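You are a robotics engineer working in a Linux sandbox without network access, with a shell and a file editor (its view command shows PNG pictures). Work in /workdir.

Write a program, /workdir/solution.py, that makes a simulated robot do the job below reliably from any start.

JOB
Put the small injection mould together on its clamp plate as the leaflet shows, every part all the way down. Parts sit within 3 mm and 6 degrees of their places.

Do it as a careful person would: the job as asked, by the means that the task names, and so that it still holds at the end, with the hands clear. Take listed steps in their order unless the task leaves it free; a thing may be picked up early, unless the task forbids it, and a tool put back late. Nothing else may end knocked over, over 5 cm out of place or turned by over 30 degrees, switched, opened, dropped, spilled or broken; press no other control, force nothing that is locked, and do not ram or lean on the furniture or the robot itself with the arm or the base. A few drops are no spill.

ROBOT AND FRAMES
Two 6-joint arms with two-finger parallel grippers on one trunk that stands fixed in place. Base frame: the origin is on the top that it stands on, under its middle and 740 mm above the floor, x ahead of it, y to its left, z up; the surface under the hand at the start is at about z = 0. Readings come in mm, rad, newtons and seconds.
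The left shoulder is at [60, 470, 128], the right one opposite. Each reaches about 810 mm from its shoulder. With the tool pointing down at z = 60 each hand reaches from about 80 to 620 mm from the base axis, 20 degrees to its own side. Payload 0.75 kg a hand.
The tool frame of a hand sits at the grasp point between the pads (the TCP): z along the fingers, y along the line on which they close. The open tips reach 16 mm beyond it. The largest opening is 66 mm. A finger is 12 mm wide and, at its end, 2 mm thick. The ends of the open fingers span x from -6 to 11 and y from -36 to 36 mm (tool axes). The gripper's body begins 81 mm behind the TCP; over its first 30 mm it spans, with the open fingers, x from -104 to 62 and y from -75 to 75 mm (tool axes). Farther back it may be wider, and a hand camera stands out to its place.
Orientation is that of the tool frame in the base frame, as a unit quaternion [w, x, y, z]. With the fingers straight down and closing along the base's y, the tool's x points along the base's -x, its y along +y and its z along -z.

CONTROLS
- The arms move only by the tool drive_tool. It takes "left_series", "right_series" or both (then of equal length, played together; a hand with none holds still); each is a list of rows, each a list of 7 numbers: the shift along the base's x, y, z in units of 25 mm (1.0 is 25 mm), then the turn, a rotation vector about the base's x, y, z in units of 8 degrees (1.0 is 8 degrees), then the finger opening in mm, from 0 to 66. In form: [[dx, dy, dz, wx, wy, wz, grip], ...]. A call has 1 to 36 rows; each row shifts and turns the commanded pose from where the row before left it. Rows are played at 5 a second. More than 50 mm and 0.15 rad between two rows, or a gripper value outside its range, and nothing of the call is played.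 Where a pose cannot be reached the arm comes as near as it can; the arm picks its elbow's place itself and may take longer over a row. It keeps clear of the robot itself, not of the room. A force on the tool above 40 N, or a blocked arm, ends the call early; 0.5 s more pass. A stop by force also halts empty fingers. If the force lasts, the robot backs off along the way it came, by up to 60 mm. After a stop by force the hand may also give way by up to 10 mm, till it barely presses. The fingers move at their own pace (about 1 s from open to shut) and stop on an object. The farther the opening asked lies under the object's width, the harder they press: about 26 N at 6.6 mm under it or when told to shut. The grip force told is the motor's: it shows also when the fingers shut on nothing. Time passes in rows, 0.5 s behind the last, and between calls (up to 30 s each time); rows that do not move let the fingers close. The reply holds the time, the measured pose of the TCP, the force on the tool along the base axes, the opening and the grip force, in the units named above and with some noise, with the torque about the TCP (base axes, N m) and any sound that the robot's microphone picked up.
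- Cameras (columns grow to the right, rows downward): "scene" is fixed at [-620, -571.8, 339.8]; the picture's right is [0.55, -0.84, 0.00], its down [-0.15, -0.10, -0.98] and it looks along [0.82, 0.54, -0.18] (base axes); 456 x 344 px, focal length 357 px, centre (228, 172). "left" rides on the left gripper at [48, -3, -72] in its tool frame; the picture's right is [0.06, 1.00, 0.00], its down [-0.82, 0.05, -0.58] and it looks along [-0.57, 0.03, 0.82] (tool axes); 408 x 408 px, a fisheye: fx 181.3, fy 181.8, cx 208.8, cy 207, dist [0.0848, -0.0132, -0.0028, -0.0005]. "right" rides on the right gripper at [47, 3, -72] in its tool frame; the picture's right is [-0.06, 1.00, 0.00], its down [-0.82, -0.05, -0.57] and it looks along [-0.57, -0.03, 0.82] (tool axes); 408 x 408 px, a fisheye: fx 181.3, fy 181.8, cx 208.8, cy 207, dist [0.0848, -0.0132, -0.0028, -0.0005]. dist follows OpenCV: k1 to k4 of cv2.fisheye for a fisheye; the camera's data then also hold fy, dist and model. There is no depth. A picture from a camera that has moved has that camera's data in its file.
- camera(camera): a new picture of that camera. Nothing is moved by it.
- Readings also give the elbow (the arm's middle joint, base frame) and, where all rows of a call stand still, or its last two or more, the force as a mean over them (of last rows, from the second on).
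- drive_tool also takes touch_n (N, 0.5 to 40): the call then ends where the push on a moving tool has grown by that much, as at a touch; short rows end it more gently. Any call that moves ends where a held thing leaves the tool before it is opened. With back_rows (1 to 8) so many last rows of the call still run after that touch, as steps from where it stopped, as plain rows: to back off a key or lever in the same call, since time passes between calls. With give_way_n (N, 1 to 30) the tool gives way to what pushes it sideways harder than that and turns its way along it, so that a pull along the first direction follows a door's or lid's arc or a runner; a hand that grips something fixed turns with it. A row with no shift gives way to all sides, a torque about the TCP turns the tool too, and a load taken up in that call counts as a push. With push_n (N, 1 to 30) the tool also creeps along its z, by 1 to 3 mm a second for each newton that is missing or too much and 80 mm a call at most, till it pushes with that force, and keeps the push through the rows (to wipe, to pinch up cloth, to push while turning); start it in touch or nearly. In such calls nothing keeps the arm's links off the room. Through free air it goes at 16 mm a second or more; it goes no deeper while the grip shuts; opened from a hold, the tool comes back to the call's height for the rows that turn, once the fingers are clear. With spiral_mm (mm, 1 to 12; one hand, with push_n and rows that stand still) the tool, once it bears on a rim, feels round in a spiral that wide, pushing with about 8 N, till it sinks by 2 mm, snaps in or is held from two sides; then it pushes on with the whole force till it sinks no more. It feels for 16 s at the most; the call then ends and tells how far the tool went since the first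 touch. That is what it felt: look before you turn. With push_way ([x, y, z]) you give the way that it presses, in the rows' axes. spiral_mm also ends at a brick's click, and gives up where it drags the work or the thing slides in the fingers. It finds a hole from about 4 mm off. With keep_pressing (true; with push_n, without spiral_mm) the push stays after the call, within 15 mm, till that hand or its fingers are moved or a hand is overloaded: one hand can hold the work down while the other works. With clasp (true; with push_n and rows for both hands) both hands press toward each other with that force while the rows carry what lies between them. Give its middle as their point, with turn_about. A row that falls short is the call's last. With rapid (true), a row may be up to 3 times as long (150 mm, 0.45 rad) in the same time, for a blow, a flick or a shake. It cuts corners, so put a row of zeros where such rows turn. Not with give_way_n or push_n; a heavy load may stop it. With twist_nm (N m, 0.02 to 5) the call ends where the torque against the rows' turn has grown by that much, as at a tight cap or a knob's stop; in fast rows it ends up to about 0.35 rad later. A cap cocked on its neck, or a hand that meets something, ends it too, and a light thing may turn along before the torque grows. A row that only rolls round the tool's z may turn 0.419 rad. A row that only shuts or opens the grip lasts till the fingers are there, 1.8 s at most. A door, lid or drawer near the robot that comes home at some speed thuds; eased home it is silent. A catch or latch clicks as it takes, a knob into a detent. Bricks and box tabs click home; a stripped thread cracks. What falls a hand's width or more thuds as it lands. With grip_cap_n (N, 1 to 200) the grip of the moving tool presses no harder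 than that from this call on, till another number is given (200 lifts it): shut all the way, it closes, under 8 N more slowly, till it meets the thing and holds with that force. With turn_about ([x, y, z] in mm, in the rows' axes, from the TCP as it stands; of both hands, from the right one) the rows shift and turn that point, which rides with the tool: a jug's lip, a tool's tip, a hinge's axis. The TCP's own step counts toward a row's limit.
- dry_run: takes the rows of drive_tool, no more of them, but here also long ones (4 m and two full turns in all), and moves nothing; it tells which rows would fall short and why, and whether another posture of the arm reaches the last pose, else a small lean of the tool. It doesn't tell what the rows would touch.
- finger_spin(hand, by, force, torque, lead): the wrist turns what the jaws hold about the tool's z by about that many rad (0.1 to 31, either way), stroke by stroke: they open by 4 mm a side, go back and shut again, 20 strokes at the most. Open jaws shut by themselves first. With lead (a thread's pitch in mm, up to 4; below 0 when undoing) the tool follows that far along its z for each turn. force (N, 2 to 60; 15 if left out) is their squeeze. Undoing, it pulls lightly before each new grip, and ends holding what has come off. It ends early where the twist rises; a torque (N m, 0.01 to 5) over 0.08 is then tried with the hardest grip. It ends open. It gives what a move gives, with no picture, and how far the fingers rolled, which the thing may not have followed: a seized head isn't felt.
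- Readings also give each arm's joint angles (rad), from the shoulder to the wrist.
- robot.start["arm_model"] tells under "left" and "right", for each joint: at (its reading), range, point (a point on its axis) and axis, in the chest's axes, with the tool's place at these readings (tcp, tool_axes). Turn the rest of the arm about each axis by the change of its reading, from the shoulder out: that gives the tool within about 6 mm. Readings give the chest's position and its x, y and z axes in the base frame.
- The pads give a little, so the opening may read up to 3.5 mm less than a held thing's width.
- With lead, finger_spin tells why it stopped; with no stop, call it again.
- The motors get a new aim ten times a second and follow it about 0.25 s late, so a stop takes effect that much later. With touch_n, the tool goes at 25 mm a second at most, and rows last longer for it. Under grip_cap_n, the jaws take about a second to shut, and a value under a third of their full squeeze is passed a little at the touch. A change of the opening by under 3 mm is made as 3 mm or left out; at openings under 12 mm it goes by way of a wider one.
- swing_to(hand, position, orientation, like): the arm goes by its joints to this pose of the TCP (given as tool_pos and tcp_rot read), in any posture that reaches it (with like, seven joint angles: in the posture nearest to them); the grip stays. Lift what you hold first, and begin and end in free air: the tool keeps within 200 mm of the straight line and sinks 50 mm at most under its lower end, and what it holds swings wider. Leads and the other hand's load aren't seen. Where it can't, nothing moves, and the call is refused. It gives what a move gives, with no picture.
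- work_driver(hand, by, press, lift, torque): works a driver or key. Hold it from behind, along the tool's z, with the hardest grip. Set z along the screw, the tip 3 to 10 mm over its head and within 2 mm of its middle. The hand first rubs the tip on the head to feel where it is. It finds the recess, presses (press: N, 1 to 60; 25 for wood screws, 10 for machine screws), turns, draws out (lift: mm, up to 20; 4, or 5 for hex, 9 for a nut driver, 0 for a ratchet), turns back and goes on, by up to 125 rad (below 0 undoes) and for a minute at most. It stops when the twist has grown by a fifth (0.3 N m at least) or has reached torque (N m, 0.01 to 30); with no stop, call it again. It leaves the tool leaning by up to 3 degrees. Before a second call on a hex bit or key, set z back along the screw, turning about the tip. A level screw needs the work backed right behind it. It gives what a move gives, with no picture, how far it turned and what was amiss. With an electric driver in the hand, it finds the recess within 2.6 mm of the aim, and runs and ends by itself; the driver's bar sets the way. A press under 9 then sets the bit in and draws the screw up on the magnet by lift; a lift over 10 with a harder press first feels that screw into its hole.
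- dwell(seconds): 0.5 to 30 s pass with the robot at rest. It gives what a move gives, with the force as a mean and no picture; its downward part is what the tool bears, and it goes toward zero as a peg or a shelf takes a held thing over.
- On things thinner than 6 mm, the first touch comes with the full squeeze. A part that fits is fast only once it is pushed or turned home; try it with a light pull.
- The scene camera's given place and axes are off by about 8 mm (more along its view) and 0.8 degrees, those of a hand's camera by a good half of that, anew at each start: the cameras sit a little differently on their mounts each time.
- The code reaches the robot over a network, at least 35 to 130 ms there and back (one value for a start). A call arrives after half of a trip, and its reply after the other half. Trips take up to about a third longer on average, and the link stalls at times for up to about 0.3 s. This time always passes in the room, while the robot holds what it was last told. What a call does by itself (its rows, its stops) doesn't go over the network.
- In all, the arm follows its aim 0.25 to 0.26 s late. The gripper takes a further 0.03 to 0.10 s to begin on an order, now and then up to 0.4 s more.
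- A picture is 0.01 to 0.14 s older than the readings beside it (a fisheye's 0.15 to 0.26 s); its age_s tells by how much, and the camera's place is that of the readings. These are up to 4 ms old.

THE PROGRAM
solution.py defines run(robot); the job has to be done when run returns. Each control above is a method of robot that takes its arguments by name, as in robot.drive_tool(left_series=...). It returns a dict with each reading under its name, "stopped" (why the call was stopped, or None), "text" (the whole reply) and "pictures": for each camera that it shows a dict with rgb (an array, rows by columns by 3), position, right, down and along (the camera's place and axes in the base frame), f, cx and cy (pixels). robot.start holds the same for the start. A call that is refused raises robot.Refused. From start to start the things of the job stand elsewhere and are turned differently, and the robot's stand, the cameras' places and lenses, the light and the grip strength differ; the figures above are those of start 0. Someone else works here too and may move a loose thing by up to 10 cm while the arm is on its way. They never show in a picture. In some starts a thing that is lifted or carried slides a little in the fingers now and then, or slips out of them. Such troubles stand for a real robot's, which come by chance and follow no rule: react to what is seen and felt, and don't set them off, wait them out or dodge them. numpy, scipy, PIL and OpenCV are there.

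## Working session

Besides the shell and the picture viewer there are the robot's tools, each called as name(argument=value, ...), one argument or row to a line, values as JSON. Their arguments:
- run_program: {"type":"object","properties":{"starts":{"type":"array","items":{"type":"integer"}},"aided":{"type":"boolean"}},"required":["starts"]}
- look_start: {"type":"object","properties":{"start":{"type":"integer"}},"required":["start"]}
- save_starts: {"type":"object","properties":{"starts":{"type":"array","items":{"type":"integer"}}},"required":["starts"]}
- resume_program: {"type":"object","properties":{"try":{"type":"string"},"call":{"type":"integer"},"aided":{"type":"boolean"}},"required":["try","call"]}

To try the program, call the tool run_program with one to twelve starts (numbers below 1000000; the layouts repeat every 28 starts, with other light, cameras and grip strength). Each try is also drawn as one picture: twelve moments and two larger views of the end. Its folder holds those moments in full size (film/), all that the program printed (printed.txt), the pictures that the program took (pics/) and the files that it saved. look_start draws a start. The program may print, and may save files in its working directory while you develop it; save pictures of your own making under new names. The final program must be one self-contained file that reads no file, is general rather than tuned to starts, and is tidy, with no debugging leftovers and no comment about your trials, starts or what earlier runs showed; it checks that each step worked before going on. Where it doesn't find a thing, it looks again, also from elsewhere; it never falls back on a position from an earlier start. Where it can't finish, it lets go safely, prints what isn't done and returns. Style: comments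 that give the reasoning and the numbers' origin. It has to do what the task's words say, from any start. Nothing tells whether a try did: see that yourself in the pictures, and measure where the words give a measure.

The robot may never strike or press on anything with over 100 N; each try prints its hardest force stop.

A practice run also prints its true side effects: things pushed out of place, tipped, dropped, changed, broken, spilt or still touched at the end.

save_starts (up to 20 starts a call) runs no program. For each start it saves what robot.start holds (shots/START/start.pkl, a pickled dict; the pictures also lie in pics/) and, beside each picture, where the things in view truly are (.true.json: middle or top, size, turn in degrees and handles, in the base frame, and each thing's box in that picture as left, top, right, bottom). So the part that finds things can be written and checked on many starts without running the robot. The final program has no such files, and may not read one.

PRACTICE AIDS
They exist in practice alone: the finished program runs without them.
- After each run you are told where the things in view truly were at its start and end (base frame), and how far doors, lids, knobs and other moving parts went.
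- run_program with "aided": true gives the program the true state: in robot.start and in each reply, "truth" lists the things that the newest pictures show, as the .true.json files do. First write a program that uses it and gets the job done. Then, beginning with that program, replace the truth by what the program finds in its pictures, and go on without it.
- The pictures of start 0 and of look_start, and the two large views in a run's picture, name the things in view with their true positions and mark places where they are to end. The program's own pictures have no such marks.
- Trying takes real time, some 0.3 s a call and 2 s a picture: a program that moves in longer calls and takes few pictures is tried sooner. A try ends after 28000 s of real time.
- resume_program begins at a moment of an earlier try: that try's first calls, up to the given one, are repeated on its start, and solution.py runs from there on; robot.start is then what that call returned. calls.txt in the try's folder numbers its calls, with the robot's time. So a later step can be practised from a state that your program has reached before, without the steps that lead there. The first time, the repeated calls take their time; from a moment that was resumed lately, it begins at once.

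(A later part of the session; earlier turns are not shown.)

run_program(
  starts=[2035,2036,2037,2038,2039,2040,2041,2042,2043,2044,2045,2046],
)

```text
start 2035: the program ran to its end; ended at 819 s after 363 calls; force stops 1, the hardest at 40 N; side effects: none; picture: runs/050_start2035/film.png
truly, at the start (base frame, mm): mould clamp plate middle [131.0, 63.0, 54.0], turned -110.0 degrees; spacer block middle [79.0, 211.0, 22.0], turned -60.0 degrees; spacer block middle [-23.0, 250.0, 22.0], turned -88.0 degrees; ejector pin plate middle [153.0, 307.0, 39.0], turned -64.0 degrees; return spring middle [37.0, -154.0, 31.0], turned -115.0 degrees; return spring middle [21.0, -189.0, 31.0], turned -115.0 degrees; core plate middle [259.0, 268.0, 10.0], turned -83.0 degrees; core insert middle [235.0, -13.0, 12.0], turned -110.0 degrees; core insert middle [172.0, -187.0, 12.0], turned -68.0 degrees; cavity plate middle [261.0, -212.0, 11.0], turned -85.0 degrees; sprue bush middle [4.0, -227.0, 30.0], turned -115.0 degrees; locating ring middle [164.0, -250.0, 6.0], turned -109.0 degrees; mould leaflet middle [471.0, 114.0, 133.0], turned -103.0 degrees; brass bush middle [554.0, -491.0, 15.0], turned 0.0 degrees; brass bush middle [554.0, -448.0, 15.0], turned 0.0 degrees; brass bush middle [554.0, -411.0, 15.0], turned 0.0 degrees
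truly, at the end (base frame, mm): mould clamp plate middle [131.0, 63.0, 54.0], turned -109.0 degrees; spacer block middle [110.0, 5.0, 38.0], turned -109.0 degrees; spacer block middle [151.0, 122.0, 38.0], turned -109.0 degrees; ejector pin plate middle [130.0, 63.0, 55.0], turned -110.0 degrees; core plate middle [130.0, 63.0, 70.0], turned -109.0 degrees; core insert middle [137.0, 82.0, 82.0], turned -103.0 degrees; core insert middle [124.0, 44.0, 82.0], turned -88.0 degrees; cavity plate middle [131.0, 63.0, 91.0], turned -109.0 degrees; sprue bush middle [131.0, 63.0, 98.0], turned -122.0 degrees; locating ring middle [131.0, 63.0, 108.0], turned -95.0 degrees; brass bush middle [606.0, -412.0, 15.0], turned 0.0 degrees

start 2036: the program ran to its end; ended at 1039 s after 436 calls; force stops 2, the hardest at 41 N; side effects: none; picture: runs/050_start2036/film.png
truly, at the start (base frame, mm): mould clamp plate middle [155.0, 54.0, 54.0], turned -108.0 degrees; spacer block middle [14.0, 142.0, 22.0], turned -113.0 degrees; spacer block middle [58.0, 268.0, 22.0], turned -89.0 degrees; ejector pin plate middle [169.0, 340.0, 39.0], turned -73.0 degrees; return spring middle [34.0, -114.0, 31.0], turned -83.0 degrees; return spring middle [38.0, -152.0, 31.0], turned -83.0 degrees; core plate middle [272.0, 271.0, 10.0], turned -98.0 degrees; core insert middle [130.0, -107.0, 12.0], turned -117.0 degrees; core insert middle [165.0, -158.0, 12.0], turned -107.0 degrees; cavity plate middle [271.0, -168.0, 11.0], turned -103.0 degrees; sprue bush middle [44.0, -193.0, 30.0], turned -83.0 degrees; locating ring middle [142.0, -241.0, 6.0], turned -119.0 degrees; mould leaflet middle [450.0, 115.0, 133.0], turned -91.0 degrees; brass bush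 middle [554.0, -491.0, 15.0], turned 0.0 degrees; brass bush middle [554.0, -411.0, 15.0], turned 0.0 degrees; brass bush middle [606.0, -412.0, 15.0], turned 0.0 degrees
truly, at the end (base frame, mm): mould clamp plate middle [153.0, 64.0, 54.0], turned -108.0 degrees; spacer block middle [134.0, 5.0, 38.0], turned -108.0 degrees; spacer block middle [172.0, 123.0, 38.0], turned -108.0 degrees; ejector pin plate middle [153.0, 64.0, 55.0], turned -108.0 degrees; core plate middle [152.0, 64.0, 70.0], turned -108.0 degrees; core insert middle [158.0, 83.0, 82.0], turned -100.0 degrees; core insert middle [146.0, 45.0, 82.0], turned -115.0 degrees; cavity plate middle [153.0, 64.0, 91.0], turned -108.0 degrees; sprue bush middle [153.0, 63.0, 98.0], turned -83.0 degrees; locating ring middle [153.0, 64.0, 108.0], turned -122.0 degrees

start 2037: the program ran to its end; ended at 798 s after 351 calls; force stops 2, the hardest at 40 N; side effects: none; picture: runs/050_start2037/film.png
truly, at the start (base frame, mm): mould clamp plate middle [115.0, 51.0, 54.0], turned -85.0 degrees; spacer block middle [-71.0, 177.0, 22.0], turned -103.0 degrees; spacer block middle [-37.0, 227.0, 22.0], turned -91.0 degrees; ejector pin plate middle [44.0, 253.0, 39.0], turned -81.0 degrees; return spring middle [-6.0, -92.0, 31.0], turned -115.0 degrees; return spring middle [-22.0, -127.0, 31.0], turned -115.0 degrees; core plate middle [201.0, 283.0, 10.0], turned -81.0 degrees; core insert middle [66.0, -101.0, 12.0], turned -96.0 degrees; core insert middle [59.0, -164.0, 12.0], turned -101.0 degrees; cavity plate middle [155.0, -146.0, 11.0], turned -71.0 degrees; sprue bush middle [-40.0, -165.0, 30.0], turned -115.0 degrees; locating ring middle [41.0, -317.0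, 6.0], turned -82.0 degrees; brass bush middle [504.0, -461.0, 15.0], turned 0.0 degrees; brass bush middle [504.0, -498.0, 15.0], turned 0.0 degrees; brass bush middle [504.0, -541.0, 15.0], turned 0.0 degrees; sensor cover middle [509.0, 511.0, 25.0], turned -89.0 degrees
truly, at the end (base frame, mm): mould clamp plate middle [115.0, 50.0, 54.0], turned -85.0 degrees; spacer block middle [120.0, -12.0, 38.0], turned -85.0 degrees; spacer block middle [109.0, 112.0, 38.0], turned -85.0 degrees; ejector pin plate middle [115.0, 50.0, 55.0], turned -85.0 degrees; return spring middle [118.0, 11.0, 45.0], turned 12.0 degrees; core plate middle [115.0, 50.0, 70.0], turned -85.0 degrees; cavity plate middle [115.0, 50.0, 91.0], turned -85.0 degrees; sprue bush middle [115.0, 50.0, 98.0], turned -114.0 degrees; locating ring middle [115.0, 50.0, 108.0], turned -76.0 degrees; brass bush middle [504.0, -461.0, 15.0], turned 0.0 degrees; brass bush middle [504.0, -498.0, 15.0], turned 0.0 degrees; brass bush middle [556.0, -462.0, 15.0], turned 0.0 degrees; parts bin middle [580.0, -500.0, 60.0], turned -89.0 degrees; parts bin middle [580.0, 540.0, 60.0], turned -89.0 degrees; mould leaflet middle [380.0, 116.0, 133.0], turned -85.0 degrees

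start 2038: the program ran to its end; ended at 779 s after 351 calls; force stops 0; side effects: none; picture: runs/050_start2038/film.png
truly, at the start (base frame, mm): mould clamp plate middle [108.0, -10.0, 54.0], turned 90.0 degrees; spacer block middle [226.0, -91.0, 22.0], turned 56.0 degrees; spacer block middle [228.0, -171.0, 22.0], turned 83.0 degrees; ejector pin plate middle [146.0, -271.0, 39.0], turned 114.0 degrees; return spring middle [221.0, 184.0, 31.0], turned 110.0 degrees; return spring middle [208.0, 220.0, 31.0], turned 110.0 degrees; core plate middle [29.0, -281.0, 10.0], turned 101.0 degrees; core insert middle [252.0, 63.0, 12.0], turned 55.0 degrees; core insert middle [107.0, 193.0, 12.0], turned 62.0 degrees; cavity plate middle [-3.0, 213.0, 11.0], turned 105.0 degrees; sprue bush middle [194.0, 259.0, 30.0], turned 110.0 degrees; locating ring middle [103.0, 289.0, 6.0], turned 92.0 degrees; parts block middle [207.0, 223.0, 13.0], turned 110.0 degrees
truly, at the end (base frame, mm): mould clamp plate middle [108.0, -6.0, 54.0], turned 90.0 degrees; spacer block middle [108.0, -69.0, 38.0], turned 89.0 degrees; spacer block middle [108.0, 56.0, 38.0], turned 90.0 degrees; ejector pin plate middle [108.0, -6.0, 55.0], turned 90.0 degrees; core plate middle [108.0, -6.0, 70.0], turned 90.0 degrees; cavity plate middle [108.0, -6.0, 91.0], turned 90.0 degrees; sprue bush middle [108.0, -6.0, 98.0], turned 105.0 degrees; locating ring middle [108.0, -6.0, 108.0], turned 90.0 degrees; parts block middle [208.0, 224.0, 13.0], turned 111.0 degrees

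start 2039: the program ran to its end; ended at 824 s after 358 calls; force stops 1, the hardest at 40 N; side effects: none; picture: runs/050_start2039/film.png
truly, at the start (base frame, mm): mould clamp plate middle [115.0, 8.0, 54.0], turned 89.0 degrees; spacer block middle [143.0, -144.0, 22.0], turned 97.0 degrees; spacer block middle [236.0, -242.0, 22.0], turned 101.0 degrees; ejector pin plate middle [119.0, -278.0, 39.0], turned 91.0 degrees; return spring middle [259.0, 139.0, 31.0], turned 105.0 degrees; return spring middle [249.0, 176.0, 31.0], turned 105.0 degrees; core plate middle [19.0, -257.0, 10.0], turned 73.0 degrees; core insert middle [221.0, 9.0, 12.0], turned 93.0 degrees; core insert middle [97.0, 142.0, 12.0], turned 93.0 degrees; cavity plate middle [20.0, 209.0, 11.0], turned 105.0 degrees; sprue bush middle [238.0, 216.0, 30.0], turned 105.0 degrees; locating ring middle [207.0, 317.0, 6.0], turned 75.0 degrees; parts block middle [248.0, 180.0, 13.0], turned 105.0 degrees
truly, at the end (base frame, mm): mould clamp plate middle [114.0, 10.0, 54.0], turned 89.0 degrees; spacer block middle [114.0, -52.0, 38.0], turned 90.0 degrees; spacer block middle [115.0, 72.0, 38.0], turned 89.0 degrees; ejector pin plate middle [114.0, 10.0, 55.0], turned 89.0 degrees; core plate middle [114.0, 10.0, 70.0], turned 89.0 degrees; cavity plate middle [114.0, 10.0, 91.0], turned 89.0 degrees; sprue bush middle [114.0, 11.0, 98.0], turned 109.0 degrees; locating ring middle [114.0, 11.0, 108.0], turned 74.0 degrees; parts block middle [248.0, 180.0, 13.0], turned 105.0 degrees

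start 2040: the program ran to its end; ended at 901 s after 396 calls; force stops 2, the hardest at 41 N; side effects: none; picture: runs/050_start2040/film.png
truly, at the start (base frame, mm): mould clamp plate middle [160.0, -102.0, 54.0], turned 64.0 degrees; spacer block middle [250.0, -246.0, 22.0], turned 106.0 degrees; spacer block middle [259.0, -323.0, 22.0], turned 104.0 degrees; ejector pin plate middle [130.0, -290.0, 39.0], turned 81.0 degrees; return spring middle [313.0, 74.0, 31.0], turned 123.0 degrees; return spring middle [292.0, 106.0, 31.0], turned 123.0 degrees; core plate middle [23.0, -252.0, 10.0], turned 84.0 degrees; core insert middle [279.0, 14.0, 12.0], turned 100.0 degrees; core insert middle [124.0, 158.0, 12.0], turned 95.0 degrees; cavity plate middle [38.0, 185.0, 11.0], turned 78.0 degrees; sprue bush middle [269.0, 141.0, 30.0], turned 123.0 degrees; locating ring middle [249.0, 276.0, 6.0], turned 65.0 degrees
truly, at the end (base frame, mm): mould clamp plate middle [157.0, -99.0, 54.0], turned 63.0 degrees; spacer block middle [185.0, -44.0, 38.0], turned 63.0 degrees; spacer block middle [129.0, -155.0, 38.0], turned 63.0 degrees; ejector pin plate middle [157.0, -99.0, 55.0], turned 63.0 degrees; core plate middle [156.0, -99.0, 70.0], turned 63.0 degrees; cavity plate middle [157.0, -100.0, 91.0], turned 63.0 degrees; sprue bush middle [157.0, -99.0, 98.0], turned 119.0 degrees; locating ring middle [157.0, -100.0, 108.0], turned 52.0 degrees

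start 2041: the program ran to its end; ended at 897 s after 382 calls; force stops 1, the hardest at 40 N; side effects: none; picture: runs/050_start2041/film.png
truly, at the start (base frame, mm): mould clamp plate middle [101.0, -29.0, 54.0], turned 90.0 degrees; spacer block middle [239.0, -63.0, 22.0], turned 79.0 degrees; spacer block middle [206.0, -135.0, 22.0], turned 129.0 degrees; ejector pin plate middle [117.0, -192.0, 39.0], turned 93.0 degrees; return spring middle [239.0, 70.0, 31.0], turned 69.0 degrees; return spring middle [253.0, 106.0, 31.0], turned 69.0 degrees; core plate middle [3.0, -281.0, 10.0], turned 81.0 degrees; core insert middle [174.0, 123.0, 12.0], turned 76.0 degrees; core insert middle [98.0, 202.0, 12.0], turned 62.0 degrees; cavity plate middle [3.0, 178.0, 11.0], turned 66.0 degrees; sprue bush middle [268.0, 145.0, 30.0], turned 69.0 degrees; locating ring middle [129.0, 328.0, 6.0], turned 64.0 degrees
truly, at the end (base frame, mm): mould clamp plate middle [100.0, -26.0, 54.0], turned 90.0 degrees; spacer block middle [99.0, 36.0, 38.0], turned 90.0 degrees; spacer block middle [100.0, -88.0, 38.0], turned 90.0 degrees; ejector pin plate middle [100.0, -26.0, 55.0], turned -90.0 degrees; core plate middle [99.0, -26.0, 70.0], turned 90.0 degrees; cavity plate middle [99.0, -25.0, 91.0], turned 90.0 degrees; sprue bush middle [99.0, -25.0, 98.0], turned 78.0 degrees; locating ring middle [99.0, -25.0, 108.0], turned 63.0 degrees

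start 2042: the program ran to its end; ended at 735 s after 331 calls; force stops 1, the hardest at 40 N; side effects: none; picture: runs/050_start2042/film.png
truly, at the start (base frame, mm): mould clamp plate middle [119.0, -13.0, 54.0], turned 99.0 degrees; spacer block middle [130.0, -149.0, 22.0], turned 99.0 degrees; spacer block middle [262.0, -177.0, 22.0], turned 94.0 degrees; ejector pin plate middle [107.0, -296.0, 39.0], turned 103.0 degrees; return spring middle [207.0, 238.0, 31.0], turned 54.0 degrees; return spring middle [230.0, 269.0, 31.0], turned 54.0 degrees; core plate middle [26.0, -251.0, 10.0], turned 91.0 degrees; core insert middle [229.0, 44.0, 12.0], turned 105.0 degrees; core insert middle [98.0, 141.0, 12.0], turned 69.0 degrees; cavity plate middle [0.0, 177.0, 11.0], turned 74.0 degrees; sprue bush middle [254.0, 303.0, 30.0], turned 54.0 degrees; locating ring middle [113.0, 302.0, 6.0], turned 112.0 degrees; parts block middle [232.0, 272.0, 13.0], turned 54.0 degrees
truly, at the end (base frame, mm): mould clamp plate middle [119.0, -13.0, 54.0], turned 99.0 degrees; spacer block middle [109.0, 49.0, 38.0], turned 99.0 degrees; spacer block middle [129.0, -74.0, 38.0], turned 99.0 degrees; ejector pin plate middle [119.0, -13.0, 55.0], turned 99.0 degrees; return spring middle [125.0, -51.0, 45.0], turned 53.0 degrees; core plate middle [119.0, -13.0, 70.0], turned 99.0 degrees; cavity plate middle [119.0, -13.0, 91.0], turned 99.0 degrees; sprue bush middle [119.0, -13.0, 98.0], turned 54.0 degrees; locating ring middle [119.0, -13.0, 108.0], turned 107.0 degrees; parts block middle [232.0, 272.0, 13.0], turned 54.0 degrees

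start 2043: the program ran to its end; ended at 805 s after 349 calls; force stops 1, the hardest at 40 N; side effects: none; picture: runs/050_start2043/film.png
truly, at the start (base frame, mm): mould clamp plate middle [171.0, 35.0, 54.0], turned -76.0 degrees; spacer block middle [60.0, 95.0, 22.0], turned -105.0 degrees; spacer block middle [14.0, 296.0, 22.0], turned -62.0 degrees; ejector pin plate middle [132.0, 290.0, 39.0], turned -72.0 degrees; return spring middle [47.0, -174.0, 31.0], turned -83.0 degrees; return spring middle [51.0, -212.0, 31.0], turned -83.0 degrees; core plate middle [240.0, 307.0, 10.0], turned -109.0 degrees; core insert middle [168.0, -120.0, 12.0], turned -69.0 degrees; core insert middle [13.0, -95.0, 12.0], turned -82.0 degrees; cavity plate middle [274.0, -222.0, 11.0], turned -92.0 degrees; sprue bush middle [56.0, -253.0, 30.0], turned -83.0 degrees; locating ring middle [188.0, -185.0, 6.0], turned -68.0 degrees; sensor cover middle [559.0, 511.0, 25.0], turned -89.0 degrees; brass bush middle [554.0, -461.0, 15.0], turned 0.0 degrees; sensor cover middle [630.0, 511.0, 25.0], turned -93.0 degrees; brass bush middle [606.0, -462.0, 15.0], turned 0.0 degrees
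truly, at the end (base frame, mm): mould clamp plate middle [169.0, 30.0, 54.0], turned -76.0 degrees; spacer block middle [184.0, -30.0, 38.0], turned -76.0 degrees; spacer block middle [154.0, 90.0, 38.0], turned -76.0 degrees; ejector pin plate middle [169.0, 30.0, 55.0], turned -76.0 degrees; core plate middle [169.0, 30.0, 70.0], turned -76.0 degrees; core insert middle [164.0, 49.0, 82.0], turned -83.0 degrees; core insert middle [174.0, 10.0, 82.0], turned 6.0 degrees; cavity plate middle [169.0, 30.0, 91.0], turned -76.0 degrees; sprue bush middle [169.0, 29.0, 98.0], turned -97.0 degrees; locating ring middle [169.0, 30.0, 108.0], turned -69.0 degrees; parts block middle [53.0, -217.0, 13.0], turned -84.0 degrees

start 2044: the program ran to its end; ended at 838 s after 356 calls; force stops 0; side effects: none; picture: runs/050_start2044/film.png
truly, at the start (base frame, mm): mould clamp plate middle [165.0, 9.0, 54.0], turned -65.0 degrees; spacer block middle [17.0, 121.0, 22.0], turned -119.0 degrees; spacer block middle [-10.0, 189.0, 22.0], turned -80.0 degrees; ejector pin plate middle [127.0, 265.0, 39.0], turned -79.0 degrees; return spring middle [0.0, -107.0, 31.0], turned -108.0 degrees; return spring middle [-12.0, -144.0, 31.0], turned -108.0 degrees; core plate middle [243.0, 302.0, 10.0], turned -82.0 degrees; core insert middle [55.0, -112.0, 12.0], turned -83.0 degrees; core insert middle [68.0, -197.0, 12.0], turned -72.0 degrees; cavity plate middle [225.0, -198.0, 11.0], turned -102.0 degrees; sprue bush middle [-24.0, -184.0, 30.0], turned -108.0 degrees; locating ring middle [93.0, -272.0, 6.0], turned -63.0 degrees; mould leaflet middle [463.0, -20.0, 133.0], turned -100.0 degrees; parts block middle [-13.0, -147.0, 13.0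], turned -108.0 degrees; sensor cover middle [559.0, 511.0, 25.0], turned -89.0 degrees
truly, at the end (base frame, mm): mould clamp plate middle [163.0, 5.0, 54.0], turned -65.0 degrees; spacer block middle [189.0, -51.0, 38.0], turned -65.0 degrees; spacer block middle [137.0, 62.0, 38.0], turned -65.0 degrees; ejector pin plate middle [163.0, 5.0, 55.0], turned -65.0 degrees; return spring middle [179.0, -29.0, 45.0], turned -15.0 degrees; return spring middle [147.0, 40.0, 45.0], turned -103.0 degrees; core plate middle [163.0, 5.0, 70.0], turned -65.0 degrees; core insert middle [171.0, -13.0, 82.0], turned -88.0 degrees; core insert middle [154.0, 24.0, 82.0], turned -74.0 degrees; cavity plate middle [163.0, 5.0, 91.0], turned -65.0 degrees; sprue bush middle [163.0, 5.0, 98.0], turned -105.0 degrees; locating ring middle [163.0, 6.0, 108.0], turned -68.0 degrees; brass bush middle [606.0, -462.0, 15.0], turned 0.0 degrees

start 2045: the program ran to its end; ended at 802 s after 338 calls; force stops 0; side effects: none; picture: runs/050_start2045/film.png
truly, at the start (base frame, mm): mould clamp plate middle [145.0, -30.0, 54.0], turned 77.0 degrees; spacer block middle [141.0, -172.0, 22.0], turned 81.0 degrees; spacer block middle [227.0, -286.0, 22.0], turned 72.0 degrees; ejector pin plate middle [119.0, -292.0, 39.0], turned 121.0 degrees; return spring middle [201.0, 151.0, 31.0], turned 77.0 degrees; return spring middle [210.0, 188.0, 31.0], turned 77.0 degrees; core plate middle [6.0, -202.0, 10.0], turned 102.0 degrees; core insert middle [43.0, 74.0, 12.0], turned 107.0 degrees; core insert middle [139.0, 215.0, 12.0], turned 74.0 degrees; cavity plate middle [30.0, 269.0, 11.0], turned 70.0 degrees; sprue bush middle [219.0, 229.0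, 30.0], turned 77.0 degrees; locating ring middle [127.0, 283.0, 6.0], turned 86.0 degrees; parts block middle [211.0, 192.0, 13.0], turned 77.0 degrees
truly, at the end (base frame, mm): mould clamp plate middle [144.0, -28.0, 54.0], turned 77.0 degrees; spacer block middle [159.0, 32.0, 38.0], turned 77.0 degrees; spacer block middle [130.0, -89.0, 38.0], turned 77.0 degrees; ejector pin plate middle [144.0, -28.0, 55.0], turned 77.0 degrees; core plate middle [144.0, -28.0, 70.0], turned 77.0 degrees; cavity plate middle [144.0, -28.0, 91.0], turned 77.0 degrees; sprue bush middle [144.0, -28.0, 98.0], turned 79.0 degrees; locating ring middle [144.0, -28.0, 108.0], turned 91.0 degrees; parts block middle [211.0, 192.0, 13.0], turned 77.0 degrees

start 2046: the program ran to its end; ended at 744 s after 341 calls; force stops 1, the hardest at 40 N; side effects: none; picture: runs/050_start2046/film.png
truly, at the start (base frame, mm): mould clamp plate middle [133.0, -3.0, 54.0], turned 96.0 degrees; spacer block middle [238.0, -124.0, 22.0], turned 87.0 degrees; spacer block middle [249.0, -206.0, 22.0], turned 69.0 degrees; ejector pin plate middle [145.0, -273.0, 39.0], turned 74.0 degrees; return spring middle [264.0, 166.0, 31.0], turned 105.0 degrees; return spring middle [254.0, 203.0, 31.0], turned 105.0 degrees; core plate middle [16.0, -162.0, 10.0], turned 100.0 degrees; core insert middle [76.0, 130.0, 12.0], turned 79.0 degrees; core insert middle [165.0, 197.0, 12.0], turned 84.0 degrees; cavity plate middle [32.0, 252.0, 11.0], turned 106.0 degrees; sprue bush middle [242.0, 243.0, 30.0], turned 105.0 degrees; locating ring middle [169.0, 314.0, 6.0], turned 97.0 degrees; parts block middle [252.0, 207.0, 13.0], turned 105.0 degrees
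truly, at the end (base frame, mm): mould clamp plate middle [132.0, 2.0, 54.0], turned 96.0 degrees; spacer block middle [126.0, 64.0, 38.0], turned 96.0 degrees; spacer block middle [139.0, -60.0, 38.0], turned 96.0 degrees; ejector pin plate middle [132.0, 3.0, 55.0], turned 96.0 degrees; core plate middle [132.0, 3.0, 70.0], turned 96.0 degrees; cavity plate middle [132.0, 2.0, 91.0], turned 96.0 degrees; sprue bush middle [132.0, 3.0, 98.0], turned 103.0 degrees; locating ring middle [132.0, 3.0, 108.0], turned 88.0 degrees; parts block middle [251.0, 208.0, 13.0], turned 105.0 degrees
```

```bash
cd /workdir && cat src/p0_head.py src/p1_geom.py src/p2_model.py
```

```text
"""Put the small injection mould together on its clamp plate, as the leaflet shows.

The joint readings are degrees off and the holes have 0.4 mm of play, so all is done by sight.
The hand cameras find the parts by colour and shape and then follow their edges. One Kalman
filter holds the pose of every part together with the errors of both arms. Each part is looked
at before it is picked, measured again in the hand, lined up over its pins, lowered until it
sits, let go and looked at once more. One that stands high is pressed down; one that has been
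moved, has slid or has fallen is sought and taken anew.

Units are mm, rad and N. Poses are 4 x 4 matrices; a twist is (shift, rotation vector).
"""
import contextlib
import itertools

import cv2
import numpy as np
from scipy.spatial.transform import Rotation


# ---------------------------------------------------------------------------------------------
# Poses
# ---------------------------------------------------------------------------------------------

X, Y, Z = np.eye(3)
DEG = np.pi / 180
norm = np.linalg.norm


def grid(*axes):
    return np.array(list(itertools.product(*axes)), float)


def skew(v):
    return np.array([[0, -v[2], v[1]], [v[2], 0, -v[0]], [-v[1], v[0], 0]])


def turn(v):
    """The rotation matrix of a rotation vector."""
    a, k = norm(v) + 1e-12, skew(v)
    return np.eye(3) + np.sin(a) / a * k + 2 * (np.sin(a / 2) / a) ** 2 * k @ k


def rotvec(r):
    return Rotation.from_matrix(r).as_rotvec()


def pose(r=np.eye(3), p=(0, 0, 0)):
    t = np.eye(4)
    t[:3, :3], t[:3, 3] = r, p
    return t


def shift(x=0, y=0, z=0):
    return pose(p=(x, y, z))


def flat(x, y, yaw, z=0):
    return pose(turn(Z * yaw), (x, y, z))


def inverse(t):
    return pose(t[:3, :3].T, -t[:3, :3].T @ t[:3, 3])


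def apply(t, points):
    return np.asarray(points) @ t[:3, :3].T + t[:3, 3]


def from_twist(x):
    return pose(turn(x[3:]), x[:3])


def to_twist(t):
    return np.r_[t[:3, 3], rotvec(t[:3, :3])]


def adjoint(t):
    """Takes a twist in the frame t to the same motion in the frame that t is given in."""
    a = np.zeros((6, 6))
    a[:3, :3] = a[3:, 3:] = t[:3, :3]
    a[:3, 3:] = skew(t[:3, 3]) @ t[:3, :3]
    return a


def wrap(angle, period=2 * np.pi):
    return (angle + period / 2) % period - period / 2


def yaw_of(t):
    return np.arctan2(t[1, 0], t[0, 0])


def tilt_of(t):
    return np.arccos(np.clip(t[2, 2], -1, 1))


def spread(xy, z, tilt, yaw):
    """The covariance of a twist with these standard deviations."""
    return np.diag(np.square([xy, xy, z, tilt, tilt, yaw]))


# ---------------------------------------------------------------------------------------------
# Kinematics. Joints: waist, shoulder, elbow, forearm roll, wrist pitch, wrist roll.
# ---------------------------------------------------------------------------------------------

SIDE = {"left": 1, "right": -1}
# Link lengths from robot.start["arm_model"]. The upper arm is cranked by 60 mm in 300.
UPPER_ARM, CRANK, FOREARM, HAND = 305.9, 0.1959, 300.0, 199.7


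def shoulder_of(hand):
    return np.array([60.0, 470.0 * SIDE[hand], 128.0])


def forward(hand, q):
    """The tool's pose, and each joint's motion as a twist in the base frame."""
    r, p, motions = np.eye(3), shoulder_of(hand), []
    links = (0 * Z, UPPER_ARM * turn(Y * CRANK) @ Z, FOREARM * Z, 0 * Z, 0 * Z, HAND * Z)
    for angle, axis, link in zip(q, (Z, Y, Y, Z, Y, Z), links):
        motions.append(np.r_[skew(p) @ r @ axis, r @ axis])
        r = r @ turn(axis * angle)
        p = p + r @ link
    return pose(r, p), np.array(motions).T


def backward(hand, tool):
    """The joints for a tool pose, elbow up and wrist bent down; None beyond the arm's reach."""
    wrist = tool[:3, 3] - HAND * tool[:3, 2] - shoulder_of(hand)
    c = (wrist @ wrist - UPPER_ARM ** 2 - FOREARM ** 2) / (2 * UPPER_ARM * FOREARM)
    if abs(c) > 1:
        return None
    bend = np.arccos(c)
    waist = np.arctan2(wrist[1], wrist[0])
    lean = (np.arctan2(norm(wrist[:2]), wrist[2])
            - np.arctan2(FOREARM * np.sin(bend), UPPER_ARM + FOREARM * c))
    m = (turn(Z * waist) @ turn(Y * (lean + bend))).T @ tool[:3, :3]
    return np.array([waist, lean - CRANK, bend + CRANK, np.arctan2(m[1, 2], m[0, 2]),
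                     np.arccos(np.clip(m[2, 2], -1, 1)), np.arctan2(m[2, 1], -m[2, 0])])


def hand_down(yaw, pitch=0.0):
    """A tool pointing down. Its camera is on the side opposite to yaw; a pitch about the line
    on which the fingers close leans it toward the camera's side."""
    return turn(Z * yaw) @ turn(-Y * pitch) @ np.diag([-1.0, 1.0, -1.0])


# ---------------------------------------------------------------------------------------------
# The things. Each frame lies in the middle of the underside, x along the mould's length.
# The sizes are measured from camera pictures of the parts.
# ---------------------------------------------------------------------------------------------

class Shape:
    """A box and upright cylinders (x, y, radius, bottom, top), which hide what is behind them,
    and rims (x, y, radius, height): the circles that show as edges. Polished steel mirrors its
    surroundings and often shows no edge: so do all pins, and a round part below the height foot."""

    def __init__(self, name, colour, box=None, cylinders=(), rims=(), outline=None, foot=0):
        self.name, self.colour, self.box, self.foot, self.part = name, colour, box, foot, self
        self.cylinders, self.rims, self.rest = list(cylinders), list(rims), np.eye(4)
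        self.round = box is None
        # Length, width and height of the silhouette that the colour search looks for.
        self.outline = outline or box
        self.height = max([box[2] if box else 0] + [c[4] for c in cylinders] + [r[3] for r in rims])
        self.radius = norm(self.outline[:2]) / 2 if box else self.outline[0] / 2

    def edges(self, eye, step):
        """Points on the edges as seen from eye, their directions, and whether each is a main
        edge, one that can be counted on."""
        pieces = []

        def line(a, b, main):
            a, b = np.array(a, float), np.array(b, float)
            n = max(1, int(norm(b - a) / step))
            along = (np.arange(n)[:, None] + 0.5) / n
            pieces.append((a + (b - a) * along, np.tile((b - a) / norm(b - a), (n, 1)), [main] * n))

        if self.box:
            length, width, height = self.box
            corners = np.array([(1, 1), (-1, 1), (-1, -1), (1, -1)]) * (length / 2, width / 2)
            for a, b in zip(corners, np.roll(corners, 1, axis=0)):
                line((*a, 0), (*b, 0), True)
                line((*a, height), (*b, height), True)
                line((*a, 0), (*a, height), True)
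        for x, y, r, bottom, top in self.cylinders:
            distance = np.hypot(eye[0] - x, eye[1] - y)
            for side in (-1, 1) if distance > 1.2 * r else ():
                a = np.arctan2(eye[1] - y, eye[0] - x) + side * np.arccos(r / distance)
                at = (x + r * np.cos(a), y + r * np.sin(a))
                line((*at, bottom), (*at, top), self.round and bottom >= self.foot)
        for x, y, r, z in self.rims:
            n = max(10, int(2 * np.pi * r / step))
            a = (np.arange(n) + 0.5) * 2 * np.pi / n
            pieces.append((np.c_[x + r * np.cos(a), y + r * np.sin(a), 0 * a + z],
                           np.c_[-np.sin(a), np.cos(a), 0 * a],
                           [self.round and z >= self.foot] * n))
        return [np.concatenate(column) for column in zip(*pieces)]

    def hides(self, eye, points, grown):
        """Which points lie behind the shape, grown by so many mm, as seen from eye."""
        return self.entry(eye, points, grown) < 1

    def entry(self, eye, points, grown):
        """After which part of the way from eye to each point the shape is met, if ever."""
        ray = points - eye
        ray[np.abs(ray) < 1e-9] = 1e-9
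        spans = []
        if self.box:
            high = np.array(self.box) * (0.5, 0.5, 1) + grown
            a, b = (np.r_[-high[:2], -grown] - eye) / ray, (high - eye) / ray
            spans.append((np.minimum(a, b).max(1), np.maximum(a, b).min(1)))
        for x, y, r, bottom, top in self.cylinders:
            out = eye[:2] - (x, y)
            square, mixed = (ray[:, :2] ** 2).sum(1), ray[:, :2] @ out
            root = np.sqrt(np.maximum(mixed ** 2 - square * (out @ out - (r + grown) ** 2), 0))
            a, b = (bottom - grown - eye[2]) / ray[:, 2], (top + grown - eye[2]) / ray[:, 2]
            spans.append((np.maximum((-mixed - root) / square, np.minimum(a, b)),
                          np.minimum((-mixed + root) / square, np.maximum(a, b))))
        return np.min([np.where((a < b) & (b > 0), a, np.inf) for a, b in spans], axis=0)

    def distance(self, points):
        """How far points lie outside the shape, at least."""
        gaps = [np.maximum(norm(points[:, :2] - (x, y), axis=1) - r, points[:, 2] - top - 2)
                for x, y, r, _, top in self.cylinders]
        if self.box:
            gaps.append((np.abs(points) - np.array(self.box) * (0.5, 0.5, 1)).max(1))
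        return np.min(gaps, axis=0)


class Mould:
    """The clamp plate with the parts that sit on it so far. To the cameras they are one thing,
    which is still known when a held plate hides most of it."""

    def __init__(self):
        self.name, self.round, self.radius, self.height = CLAMP.name, False, CLAMP.radius, OVER - 10
        self.part, self.parts = self, [(CLAMP, np.zeros(3))]

    def edges(self, eye, step):
        pieces = []
        for part, at in self.parts:
            points, directions, main = part.edges(eye - at, 1.3 * step)
            # Round parts have the most play on their seats.
            pieces.append((points + at, directions, main & (not part.round)))
        return [np.concatenate(column) for column in zip(*pieces)]

    def hides(self, eye, points, grown):
        return np.any([part.hides(eye - at, points - at, grown) for part, at in self.parts], axis=0)

    def distance(self, points):
        return np.min([part.distance(points - at) for part, at in self.parts], axis=0)


class Tipped:
    """A part that has fallen over, taken as a thing of its own, to be gripped along its y.
    rest is the part's pose in it. Set down in the pose righted, it comes to lie a step nearer
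    to upright. Lying round parts show their outline at the height of the axis, the foot."""

    def __init__(self, part, rest, outline, tips, righted=None, foot=0):
        self.part, self.rest, self.outline, self.foot = part, rest, outline, foot
        self.name, self.colour, self.box = part.name, part.colour, None
        self.round = part.round and rest[2, 2] < -0.9
        self.height, self.radius, self.tips = outline[2], norm(outline[:2]) / 2, tips
        self.righted = inverse(rest) if righted is None else righted

    def edges(self, eye, step):
        points, directions, main = self.part.edges(apply(inverse(self.rest), eye), step)
        # The lower half of the polished bush mirrors the table, and so shows no edges.
        lit = (points[:, :2] @ self.rest[2, :2] > -1) | (self.part is not BUSH)
        return (apply(self.rest, points[lit]), directions[lit] @ self.rest[:3, :3].T,
                main[lit] | self.part.round)

    def hides(self, eye, points, grown):
        upright = inverse(self.rest)
        return self.part.hides(apply(upright, eye), apply(upright, points), grown)

    def distance(self, points):
        return self.part.distance(apply(inverse(self.rest), points))


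def pair(x, y, *rest):
    return [(x, y, *rest), (-x, -y, *rest)]


DOWELS = pair(0, 17) + pair(62, 19) + pair(62, -19)
CLAMP = Shape("clamp plate", "grey", (190, 84, 16),
              pair(62, 0, 5, 16, 102.5) + [(x, y, 3, 16, 23) for x, y in DOWELS],
              pair(62, 0, 3, 107) + [(x, y, 2, 24) for x, y in DOWELS])
EJECTOR = Shape("ejector pin plate", "red", (94, 52, 14),
                pair(20, 0, 2.5, 14, 77) + pair(38, 0, 3.5, 14, 62.5),
                pair(0, 17, 3.4, 14) + pair(20, 0, 1.6, 78) + pair(38, 0, 2.3, 64))
SPRING = Shape("return spring", "blue", None, [(0, 0, 7.7, 0, 30)],
               [(0, 0, 7.7, 0), (0, 0, 7.7, 30), (0, 0, 4.9, 30)], (15.4, 15.4, 30))
SPACER = Shape("spacer block", "black", (24, 56, 44), (), [(0, 0, 5.4, 44)] + pair(0, 19, 3.4, 44))
CORE = Shape("core plate", "grey", (150, 56, 20), (),
             pair(62, 0, 5.35, 20) + pair(38, 0, 4.3, 20) + pair(20, 0, 11, 20)
             + pair(62, 0, 5.35, 0) + pair(38, 0, 4.3, 0) + pair(20, 0, 3, 0))
INSERT = Shape("core insert", "copper", None, [(0, 0, 10.5, 0, 10), (0, 0, 6.5, 10, 23.5)],
               [(0, 0, 10.5, 0), (0, 0, 10.5, 10), (0, 0, 6.2, 24), (0, 0, 2.9, 24)], (21, 21, 12))
CAVITY = Shape("cavity plate", "yellow", (150, 56, 22), (),
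               pair(62, 0, 5.35, 22) + [(0, 0, 6, 22), (0, 0, 6, 0)]
               + pair(62, 0, 5.35, 0) + pair(20, 0, 8, 0))
BUSH = Shape("sprue bush", "grey", None,
             [(0, 0, 5, 1.5, 22), (0, 0, 13, 22, 34.5), (0, 0, 11.7, 34.5, 36)],
             [(0, 0, *rim) for rim in ((4.2, 0.7), (13, 22), (13, 34.5), (11.7, 36), (7.1, 36))],
             (26, 26, 36), foot=34)
RING = Shape("locating ring", "black", None, [(0, 0, 26, 0, 11)],
             [(0, 0, 26, 0), (0, 0, 26, 11), (0, 0, 13.4, 11)], (52, 52, 11))
BLOCK = Shape("parts block", "white", (124, 40, 26))
# Where the springs and the bush stand in the parts block's pockets.
POCKETS = {SPRING: [shift(-42, 0, 16), shift(-4, 0, 16)], BUSH: [shift(38, 0, 12)]}

# Where a part is gripped: its width there, and how far over its underside the fingertips stay.
GRIPS = {EJECTOR: (52, 5), SPRING: (15.4, 17), SPACER: (56, 26), CORE: (56, 5), INSERT: (13, 14),
         CAVITY: (56, 6), BUSH: (26, 25.5), RING: (52, 3.5)}
LYING, ON_EDGE = turn(90 * DEG * Y), turn(-90 * DEG * X)


def tipped_plate(plate):
    """A plate on its long edge, on its end and, unless pins prevent that, on its face. It is
    turned about the line on which the fingers close, so each way up leads over its end."""
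    length, width, height = plate.box
    yield Tipped(plate, pose(ON_EDGE, (0, -height / 2, width / 2)), (length, height, width),
                 width / 2 - 6, pose(LYING, Z * length / 2))
    yield Tipped(plate, pose(LYING, (-height / 2, 0, length / 2)), (height, width, length),
                 length / 2 - 6)
    if not plate.cylinders:
        yield Tipped(plate, pose(LYING @ LYING, Z * height), plate.box,
                     5, pose(LYING.T, Z * length / 2))


def tipped_bush():
    """The bush on the rim of its head and the end of its shank, on the side of its head, and
    upside down, from where it is first laid on its side. Each frame lies under the head."""
    slanted, level, inverted = (pose(turn(tilt * DEG * Y), Z * height) @ shift(z=-29)
                                for tilt, height in ((70, 14.6), (90, 13), (180, 7)))
    yield Tipped(BUSH, slanted, (14, 26, 22), 9, foot=10)
    yield Tipped(BUSH, level, (14, 26, 22), 7.5, foot=10)
    yield Tipped(BUSH, inverted, (26, 26, 14), 2.5, level @ inverse(inverted), foot=14)


# How fallen parts lie, as far as they can be righted.
TIPPED = [Tipped(SPRING, pose(LYING, (-15, 0, 7.7)), (30, 15.4, 12), 2.5, foot=4),
          Tipped(SPACER, pose(LYING, (-22, 0, 12)), (44, 56, 24), 8),
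          Tipped(SPACER, pose(LYING @ turn(90 * DEG * Z), (-22, 0, 28)), (44, 24, 56), 30),
          Tipped(INSERT, pose(LYING, (-12, 0, 10.5)), (24, 21, 14), 4, foot=7),
          *tipped_plate(EJECTOR), *tipped_plate(CORE), *tipped_plate(CAVITY), *tipped_bush()]
POSTURES = {part: [part] + [shape for shape in TIPPED if shape.part is part] for part in GRIPS}
GRIPS.update({shape: (shape.outline[1], shape.tips) for shape in TIPPED})
# Where the fingertips press a part down: their opening, clear of pins and holes, and the height.
TOPS = {EJECTOR: (0, 14), SPRING: (10, 30), SPACER: (22, 44), CORE: (0, 20), INSERT: (16.5, 10),
        CAVITY: (22, 22), BUSH: (0, 36), RING: (36, 11)}
# The leaflet's steps: the part, the x and z of its underside on the clamp plate, and the height
# at which it meets the first pin or hole that guides it.
STEPS = [(EJECTOR, 0, 16, 24), (SPRING, 38, 30, 80), (SPRING, -38, 30, 80),
         (SPACER, 62, 16, 107), (SPACER, -62, 16, 107), (CORE, 0, 60, 107),
         (INSERT, 20, 70, 94), (INSERT, -20, 70, 94), (CAVITY, 0, 80, 107),
         (BUSH, 0, 80.5, 102), (RING, 0, 102, 116)]
OVER = 128.0  # the height of a part's underside when it is brought over the pillars

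OPEN = 66.0
PAD = np.array([3.5, 0, 12.0])  # the middle of the pads' last 8 mm, in tool axes

# A finger's edges as the hand camera sees them, in tool axes with y counted outward from half
# the opening: the end, the inner edge and the outer one.
FINGER_END = (8.8, -0.1, 16.2), (-0.6, -0.1, 16.1)
FINGER_INNER = (-0.6, -0.1, 16.1), (-23, 6, -45)
FINGER_OUTER = (8.8, 3, 16.2), (16.8, 21, -25)


def width_in(shape, grip):
    """How wide a part is between the fingers; grip is either's pose in the other's frame."""
    return GRIPS[shape][0] if shape.round or abs(grip[1, 1]) > 0.7 else shape.outline[0]


def on_finger(points, gap, side):
    return (np.array(points, float) + Y * gap / 2) * (1, side, 1)


class Fingers:
    """The empty fingers, followed like a part: they tell how the camera sits on the hand."""
    name, round, radius = "fingers", False, 60

    def __init__(self, gap):
        points, directions, inward = [], [], []
        for line, n, into in (FINGER_END, 8, Y), (FINGER_INNER, 30, Y), (FINGER_OUTER, 24, -X):
            for side in -1, 1:
                a, b = on_finger(line, gap, side)
                points.append(a + (b - a) * (np.arange(n)[:, None] + 0.75) / (n + 0.5))
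                directions += [(b - a) / norm(b - a)] * n
                inward += [into * (1, side, 1)] * n
        self.points, self.directions, self.inward = map(np.vstack, (points, directions, inward))

    def edges(self, eye, step):
        return self.points, self.directions, np.ones(len(self.points), bool)

    def guesses(self, picture, mount):
        """For each of several depths of the camera, the pose that best has the dark fingers
        inside these edges and something lighter outside."""
        light = cv2.GaussianBlur(np.log(picture.rgb.mean(2) + 8), (0, 0), 1.0)
        steps = np.arange(-14, 14.1, 1.0)
        for depth in range(-18, 19, 3):
            moves = grid(steps, steps, [depth])
            beside = [apply(inverse(mount), self.points + k * self.inward) for k in (1.2, -1.2)]
            inside, outside = (picture.at(light, picture.project(points - moves[:, None]))
                               for points in beside)
            contrast = np.clip(outside - inside, -0.1, 0.4).mean(1)
            yield inverse(mount @ shift(*moves[contrast.argmax()]))
```

```bash
cd /workdir && for d in runs/050_*; do echo "$d: $(cat $d/printed.txt | tr '\n' '|' | cut -c1-300)"; done; python3 sm.py 050 2>&1 | tail -40
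```

```text
runs/050_start2035: 
runs/050_start2036: 
runs/050_start2037: 
runs/050_start2038: 
runs/050_start2039: 
runs/050_start2040: 
runs/050_start2041: 
runs/050_start2042: 
runs/050_start2043: 
runs/050_start2044: 
runs/050_start2045: 
runs/050_start2046: 
ejecpi l0 pk(-0,1,1) V62[14,0] m0.6/7 e-6 l0.9 p0.9 v(0.2,0.1,-0.7;0.1;80) | cost 0.44 [np.float64(12.1), np.float64(1.8), np.float64(18.9), np.float64(0.4)]
retusp r8 pk(-1,0,0) V84 m1.8/4 e-8 l1.7 p1.7 v(-0.5,0.3,1.2;1.2;93) | cost 1.75 [np.float64(21.7), np.float64(1.8)]
retusp r8 pk(-2,0,-0) V70 m0.3/5 e-10 l-0.1 p-0.1 v(0.5,0.7,0.4;1.7;97) | cost 0.98 [np.float64(2.8), np.float64(397.7), np.float64(1.0), np.float64(67.4)]
spacbl l0 pk(-0,1,1) V60[14,0] m0.4/5 e-9 l-0.0 p-0.0 v(-0.1,0.0,-0.2;0.6;61) | cost 2.81 [np.float64(2.8), np.float64(358.6)]
spacbl l16 pk(0,0,-0) V58[0,-30] m0.3/5 e-9 l1.4 p1.4 v(-0.1,0.1,0.3;0.1;75) | cost 0.53 [np.float64(0.5), inf]
corepl l0 | FAILED the core plate is not where it was | cost 0.63 [np.float64(0.6), inf]
corepl l0 pk(-0,-1,1) V69[17,0] m0.5/4 e-4 eT-12 l-0.1 p-0.1 v(-0.1,-0.2,0.7;0.1;99) | cost 0.02 [np.float64(3.0), np.float64(0.1), np.float64(7.5), np.float64(0.0)]
corein r0 pk(2,-0,0) V85 m0.3/5 e-10 l9.3 p-1.1 v(0.1,-0.1,-0.1;0.7;78) | cost 0.08 [np.float64(3.0), np.float64(0.1)]
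corein r0 pk(-2,1,1) V88 m0.3/6 e-8 l9.1 p0.5 v(-0.1,0.1,-1.2;0.6;88) | cost 1.04 [inf, np.float64(1.0)]
cavipl r0 pk(0,0,1) V71[-16,31] m0.2/4 e-7 l-2.3 p-2.3 v(0.0,-0.3,2.5;0.2;81) | cost 0.44 [np.float64(7.8), np.float64(0.4)]
sprubu r0 pk(-1,1,-0) V83 m0.4/9 e-4 eT-6 l12.4 p5.0 p84.9 p81.4 v(0.1,-0.1,-1.0;0.5;87) | cost 0.02 [inf, np.float64(0.0)]
locari r0 pk(0,2,1) V85[-19,0] m0.1/7 e-12 l-1.2 p-1.2 v(0.2,0.4,-0.5;0.7;93)
== 050_start2045
 | cost 1.26 [inf, np.float64(1.3)]
ejecpi r0 pk(-1,-1,0) V52[-5,0] m0.3/6 e-7 l-0.1 p-0.1 v(0.0,-0.1,0.1;0.1;89) | cost 0.03 [np.float64(0.0), np.float64(21.8), np.float64(0.0), np.float64(22.1)]
retusp l0 pk(-1,-1,0) V65 m0.3/7 e-7 l-0.0 p-0.0 v(0.2,-0.2,1.2;1.2;97) | cost 0.39 [np.float64(0.4), np.float64(22.3)]
retusp l8 pk(-1,-1,0) V88 m0.3/7 e-6 l0.1 p0.1 v(-0.1,-0.3,2.6;1.3;96) | cost 0.12 [np.float64(70.5), np.float64(0.1), inf, np.float64(0.2)]
spacbl r0 pk(1,-2,0) V88 m0.1/4 e-8 l0.1 p0.1 v(0.2,-0.0,-0.1;0.3;78) | cost 0.16 [inf, np.float64(0.2)]
spacbl r0 pk(1,-1,0) V55 m0.4/4 e-6 l-1.2 p-1.2 | cost 0.94 [np.float64(10.7), np.float64(0.9)]
corepl r0 pk(1,2,1) V71[-15,1] m0.5/5 e-8 l1.4 p1.4 v(-0.3,-0.3,0.8;0.0;97) | cost 0.01 [np.float64(1.2), np.float64(5.8), np.float64(0.0), np.float64(10.5)]
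corein l0 pk(0,-1,0) V70 m0.3/6 e-6 l8.1 p1.8 v(-0.0,0.1,1.2;0.7;60) | cost 1.35 [np.float64(1.4), np.float64(5.5)]
corein l8 pk(-1,-0,1) V80 m0.4/9 e-4 eT-13 l7.5 p-0.9 v(-0.1,0.0,-0.5;0.8;70) | cost 0.22 [np.float64(0.2), inf]
cavipl l0 pk(-1,0,1) V52[16,0] m0.7/7 e-8 l0.6 p0.6 v(0.0,-0.1,0.8;0.1;89) | cost 0.02 [np.float64(0.0), inf]
sprubu l0 pk(-1,-0,1) V78 m0.4/6 e-4 eT-6 l13.7 p5.0 p82.5 p81.2 v(0.0,-0.0,1.0;0.5;81) | cost 0.01 [np.float64(0.0), inf]
locari l0 pk(-0,-0,0) V84[18,0] m0.3/8 e-8 l-0.1 p-0.1 v(0.2,0.0,-0.3;0.1;64)
== 050_start2046
 | cost 0.58 [inf, np.float64(0.6)]
ejecpi r0 pk(2,-1,1) V51[-7,30] m0.3/6 e-7 l0.6 p0.6 v(-0.1,-0.1,0.9;0.1;83) | cost 0.05 [np.float64(0.1), np.float64(21.4), np.float64(0.0), inf]
retusp l0 pk(-0,0,1) V65 m0.2/7 e-8 l-3.3 p-3.3 v(-0.4,-0.3,0.7;1.4;98) | cost 0.08 [np.float64(0.1), np.float64(7.9)]
retusp l0 pk(-1,0,-0) V90 m0.5/9 e-8 l-4.0 p-4.0 v(-0.0,-0.1,1.1;1.2;98) | cost 0.60 [np.float64(5.3), np.float64(0.6), inf, np.float64(1.1)]
spacbl r8 pk(0,-0,1) V71 m0.4/4 e-10 l2.5 p2.5 v(-0.0,0.1,0.7;0.0;73) | cost 0.72 [inf, np.float64(0.7)]
spacbl r0 pk(0,-0,-0) V51 m0.3/5 e-10 l-0.2 p-0.2 v(-0.0,0.1,0.1;0.1;70) | cost 0.34 [np.float64(5.4), np.float64(0.3)]
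corepl r0 | FAILED the core plate is not where it was | cost 1.32 [inf, np.float64(1.3)]
corepl r0 | FAILED the core plate is not where it was | cost 13.83 [inf, np.float64(13.8)]
corepl r8 pk(0,-0,1) V69[-17,0] m0.2/4 e-9 l1.5 p1.5 v(-0.4,-0.2,1.3;0.0;93) | cost 0.02 [np.float64(0.0), np.float64(59.1), np.float64(0.3), np.float64(9.7)]
corein l0 pk(2,-0,0) V75 m0.4/7 e-4 eT-10 l8.7 p1.8 v(0.0,0.1,0.2;0.9;87) | cost 0.35 [np.float64(0.3), np.float64(9.9)]
corein l8 pk(-0,1,-0) V87 m0.3/7 e-7 l9.8 p1.6 v(-0.0,0.1,0.2;0.3;74) | cost 0.27 [np.float64(0.3), inf]
cavipl l0 pk(-1,2,1) V69[14,0] m0.5/4 e-8 l0.2 p0.2 v(-0.1,-0.1,-0.2;0.0;98) | cost 0.04 [np.float64(0.0), inf]
sprubu l0 pk(0,-0,-0) V78 m0.4/7 e-2 eT-6 l6.5 p5.0 p87.6 !309F p81.5 v(0.1,0.0,-0.5;0.3;87) | cost 0.04 [np.float64(0.0), inf]
locari l0 pk(1,-1,1) V70 m0.3/7 e-10 l-0.7 p-0.7 v(0.1,-0.0,-0.6;0.2;61)
```

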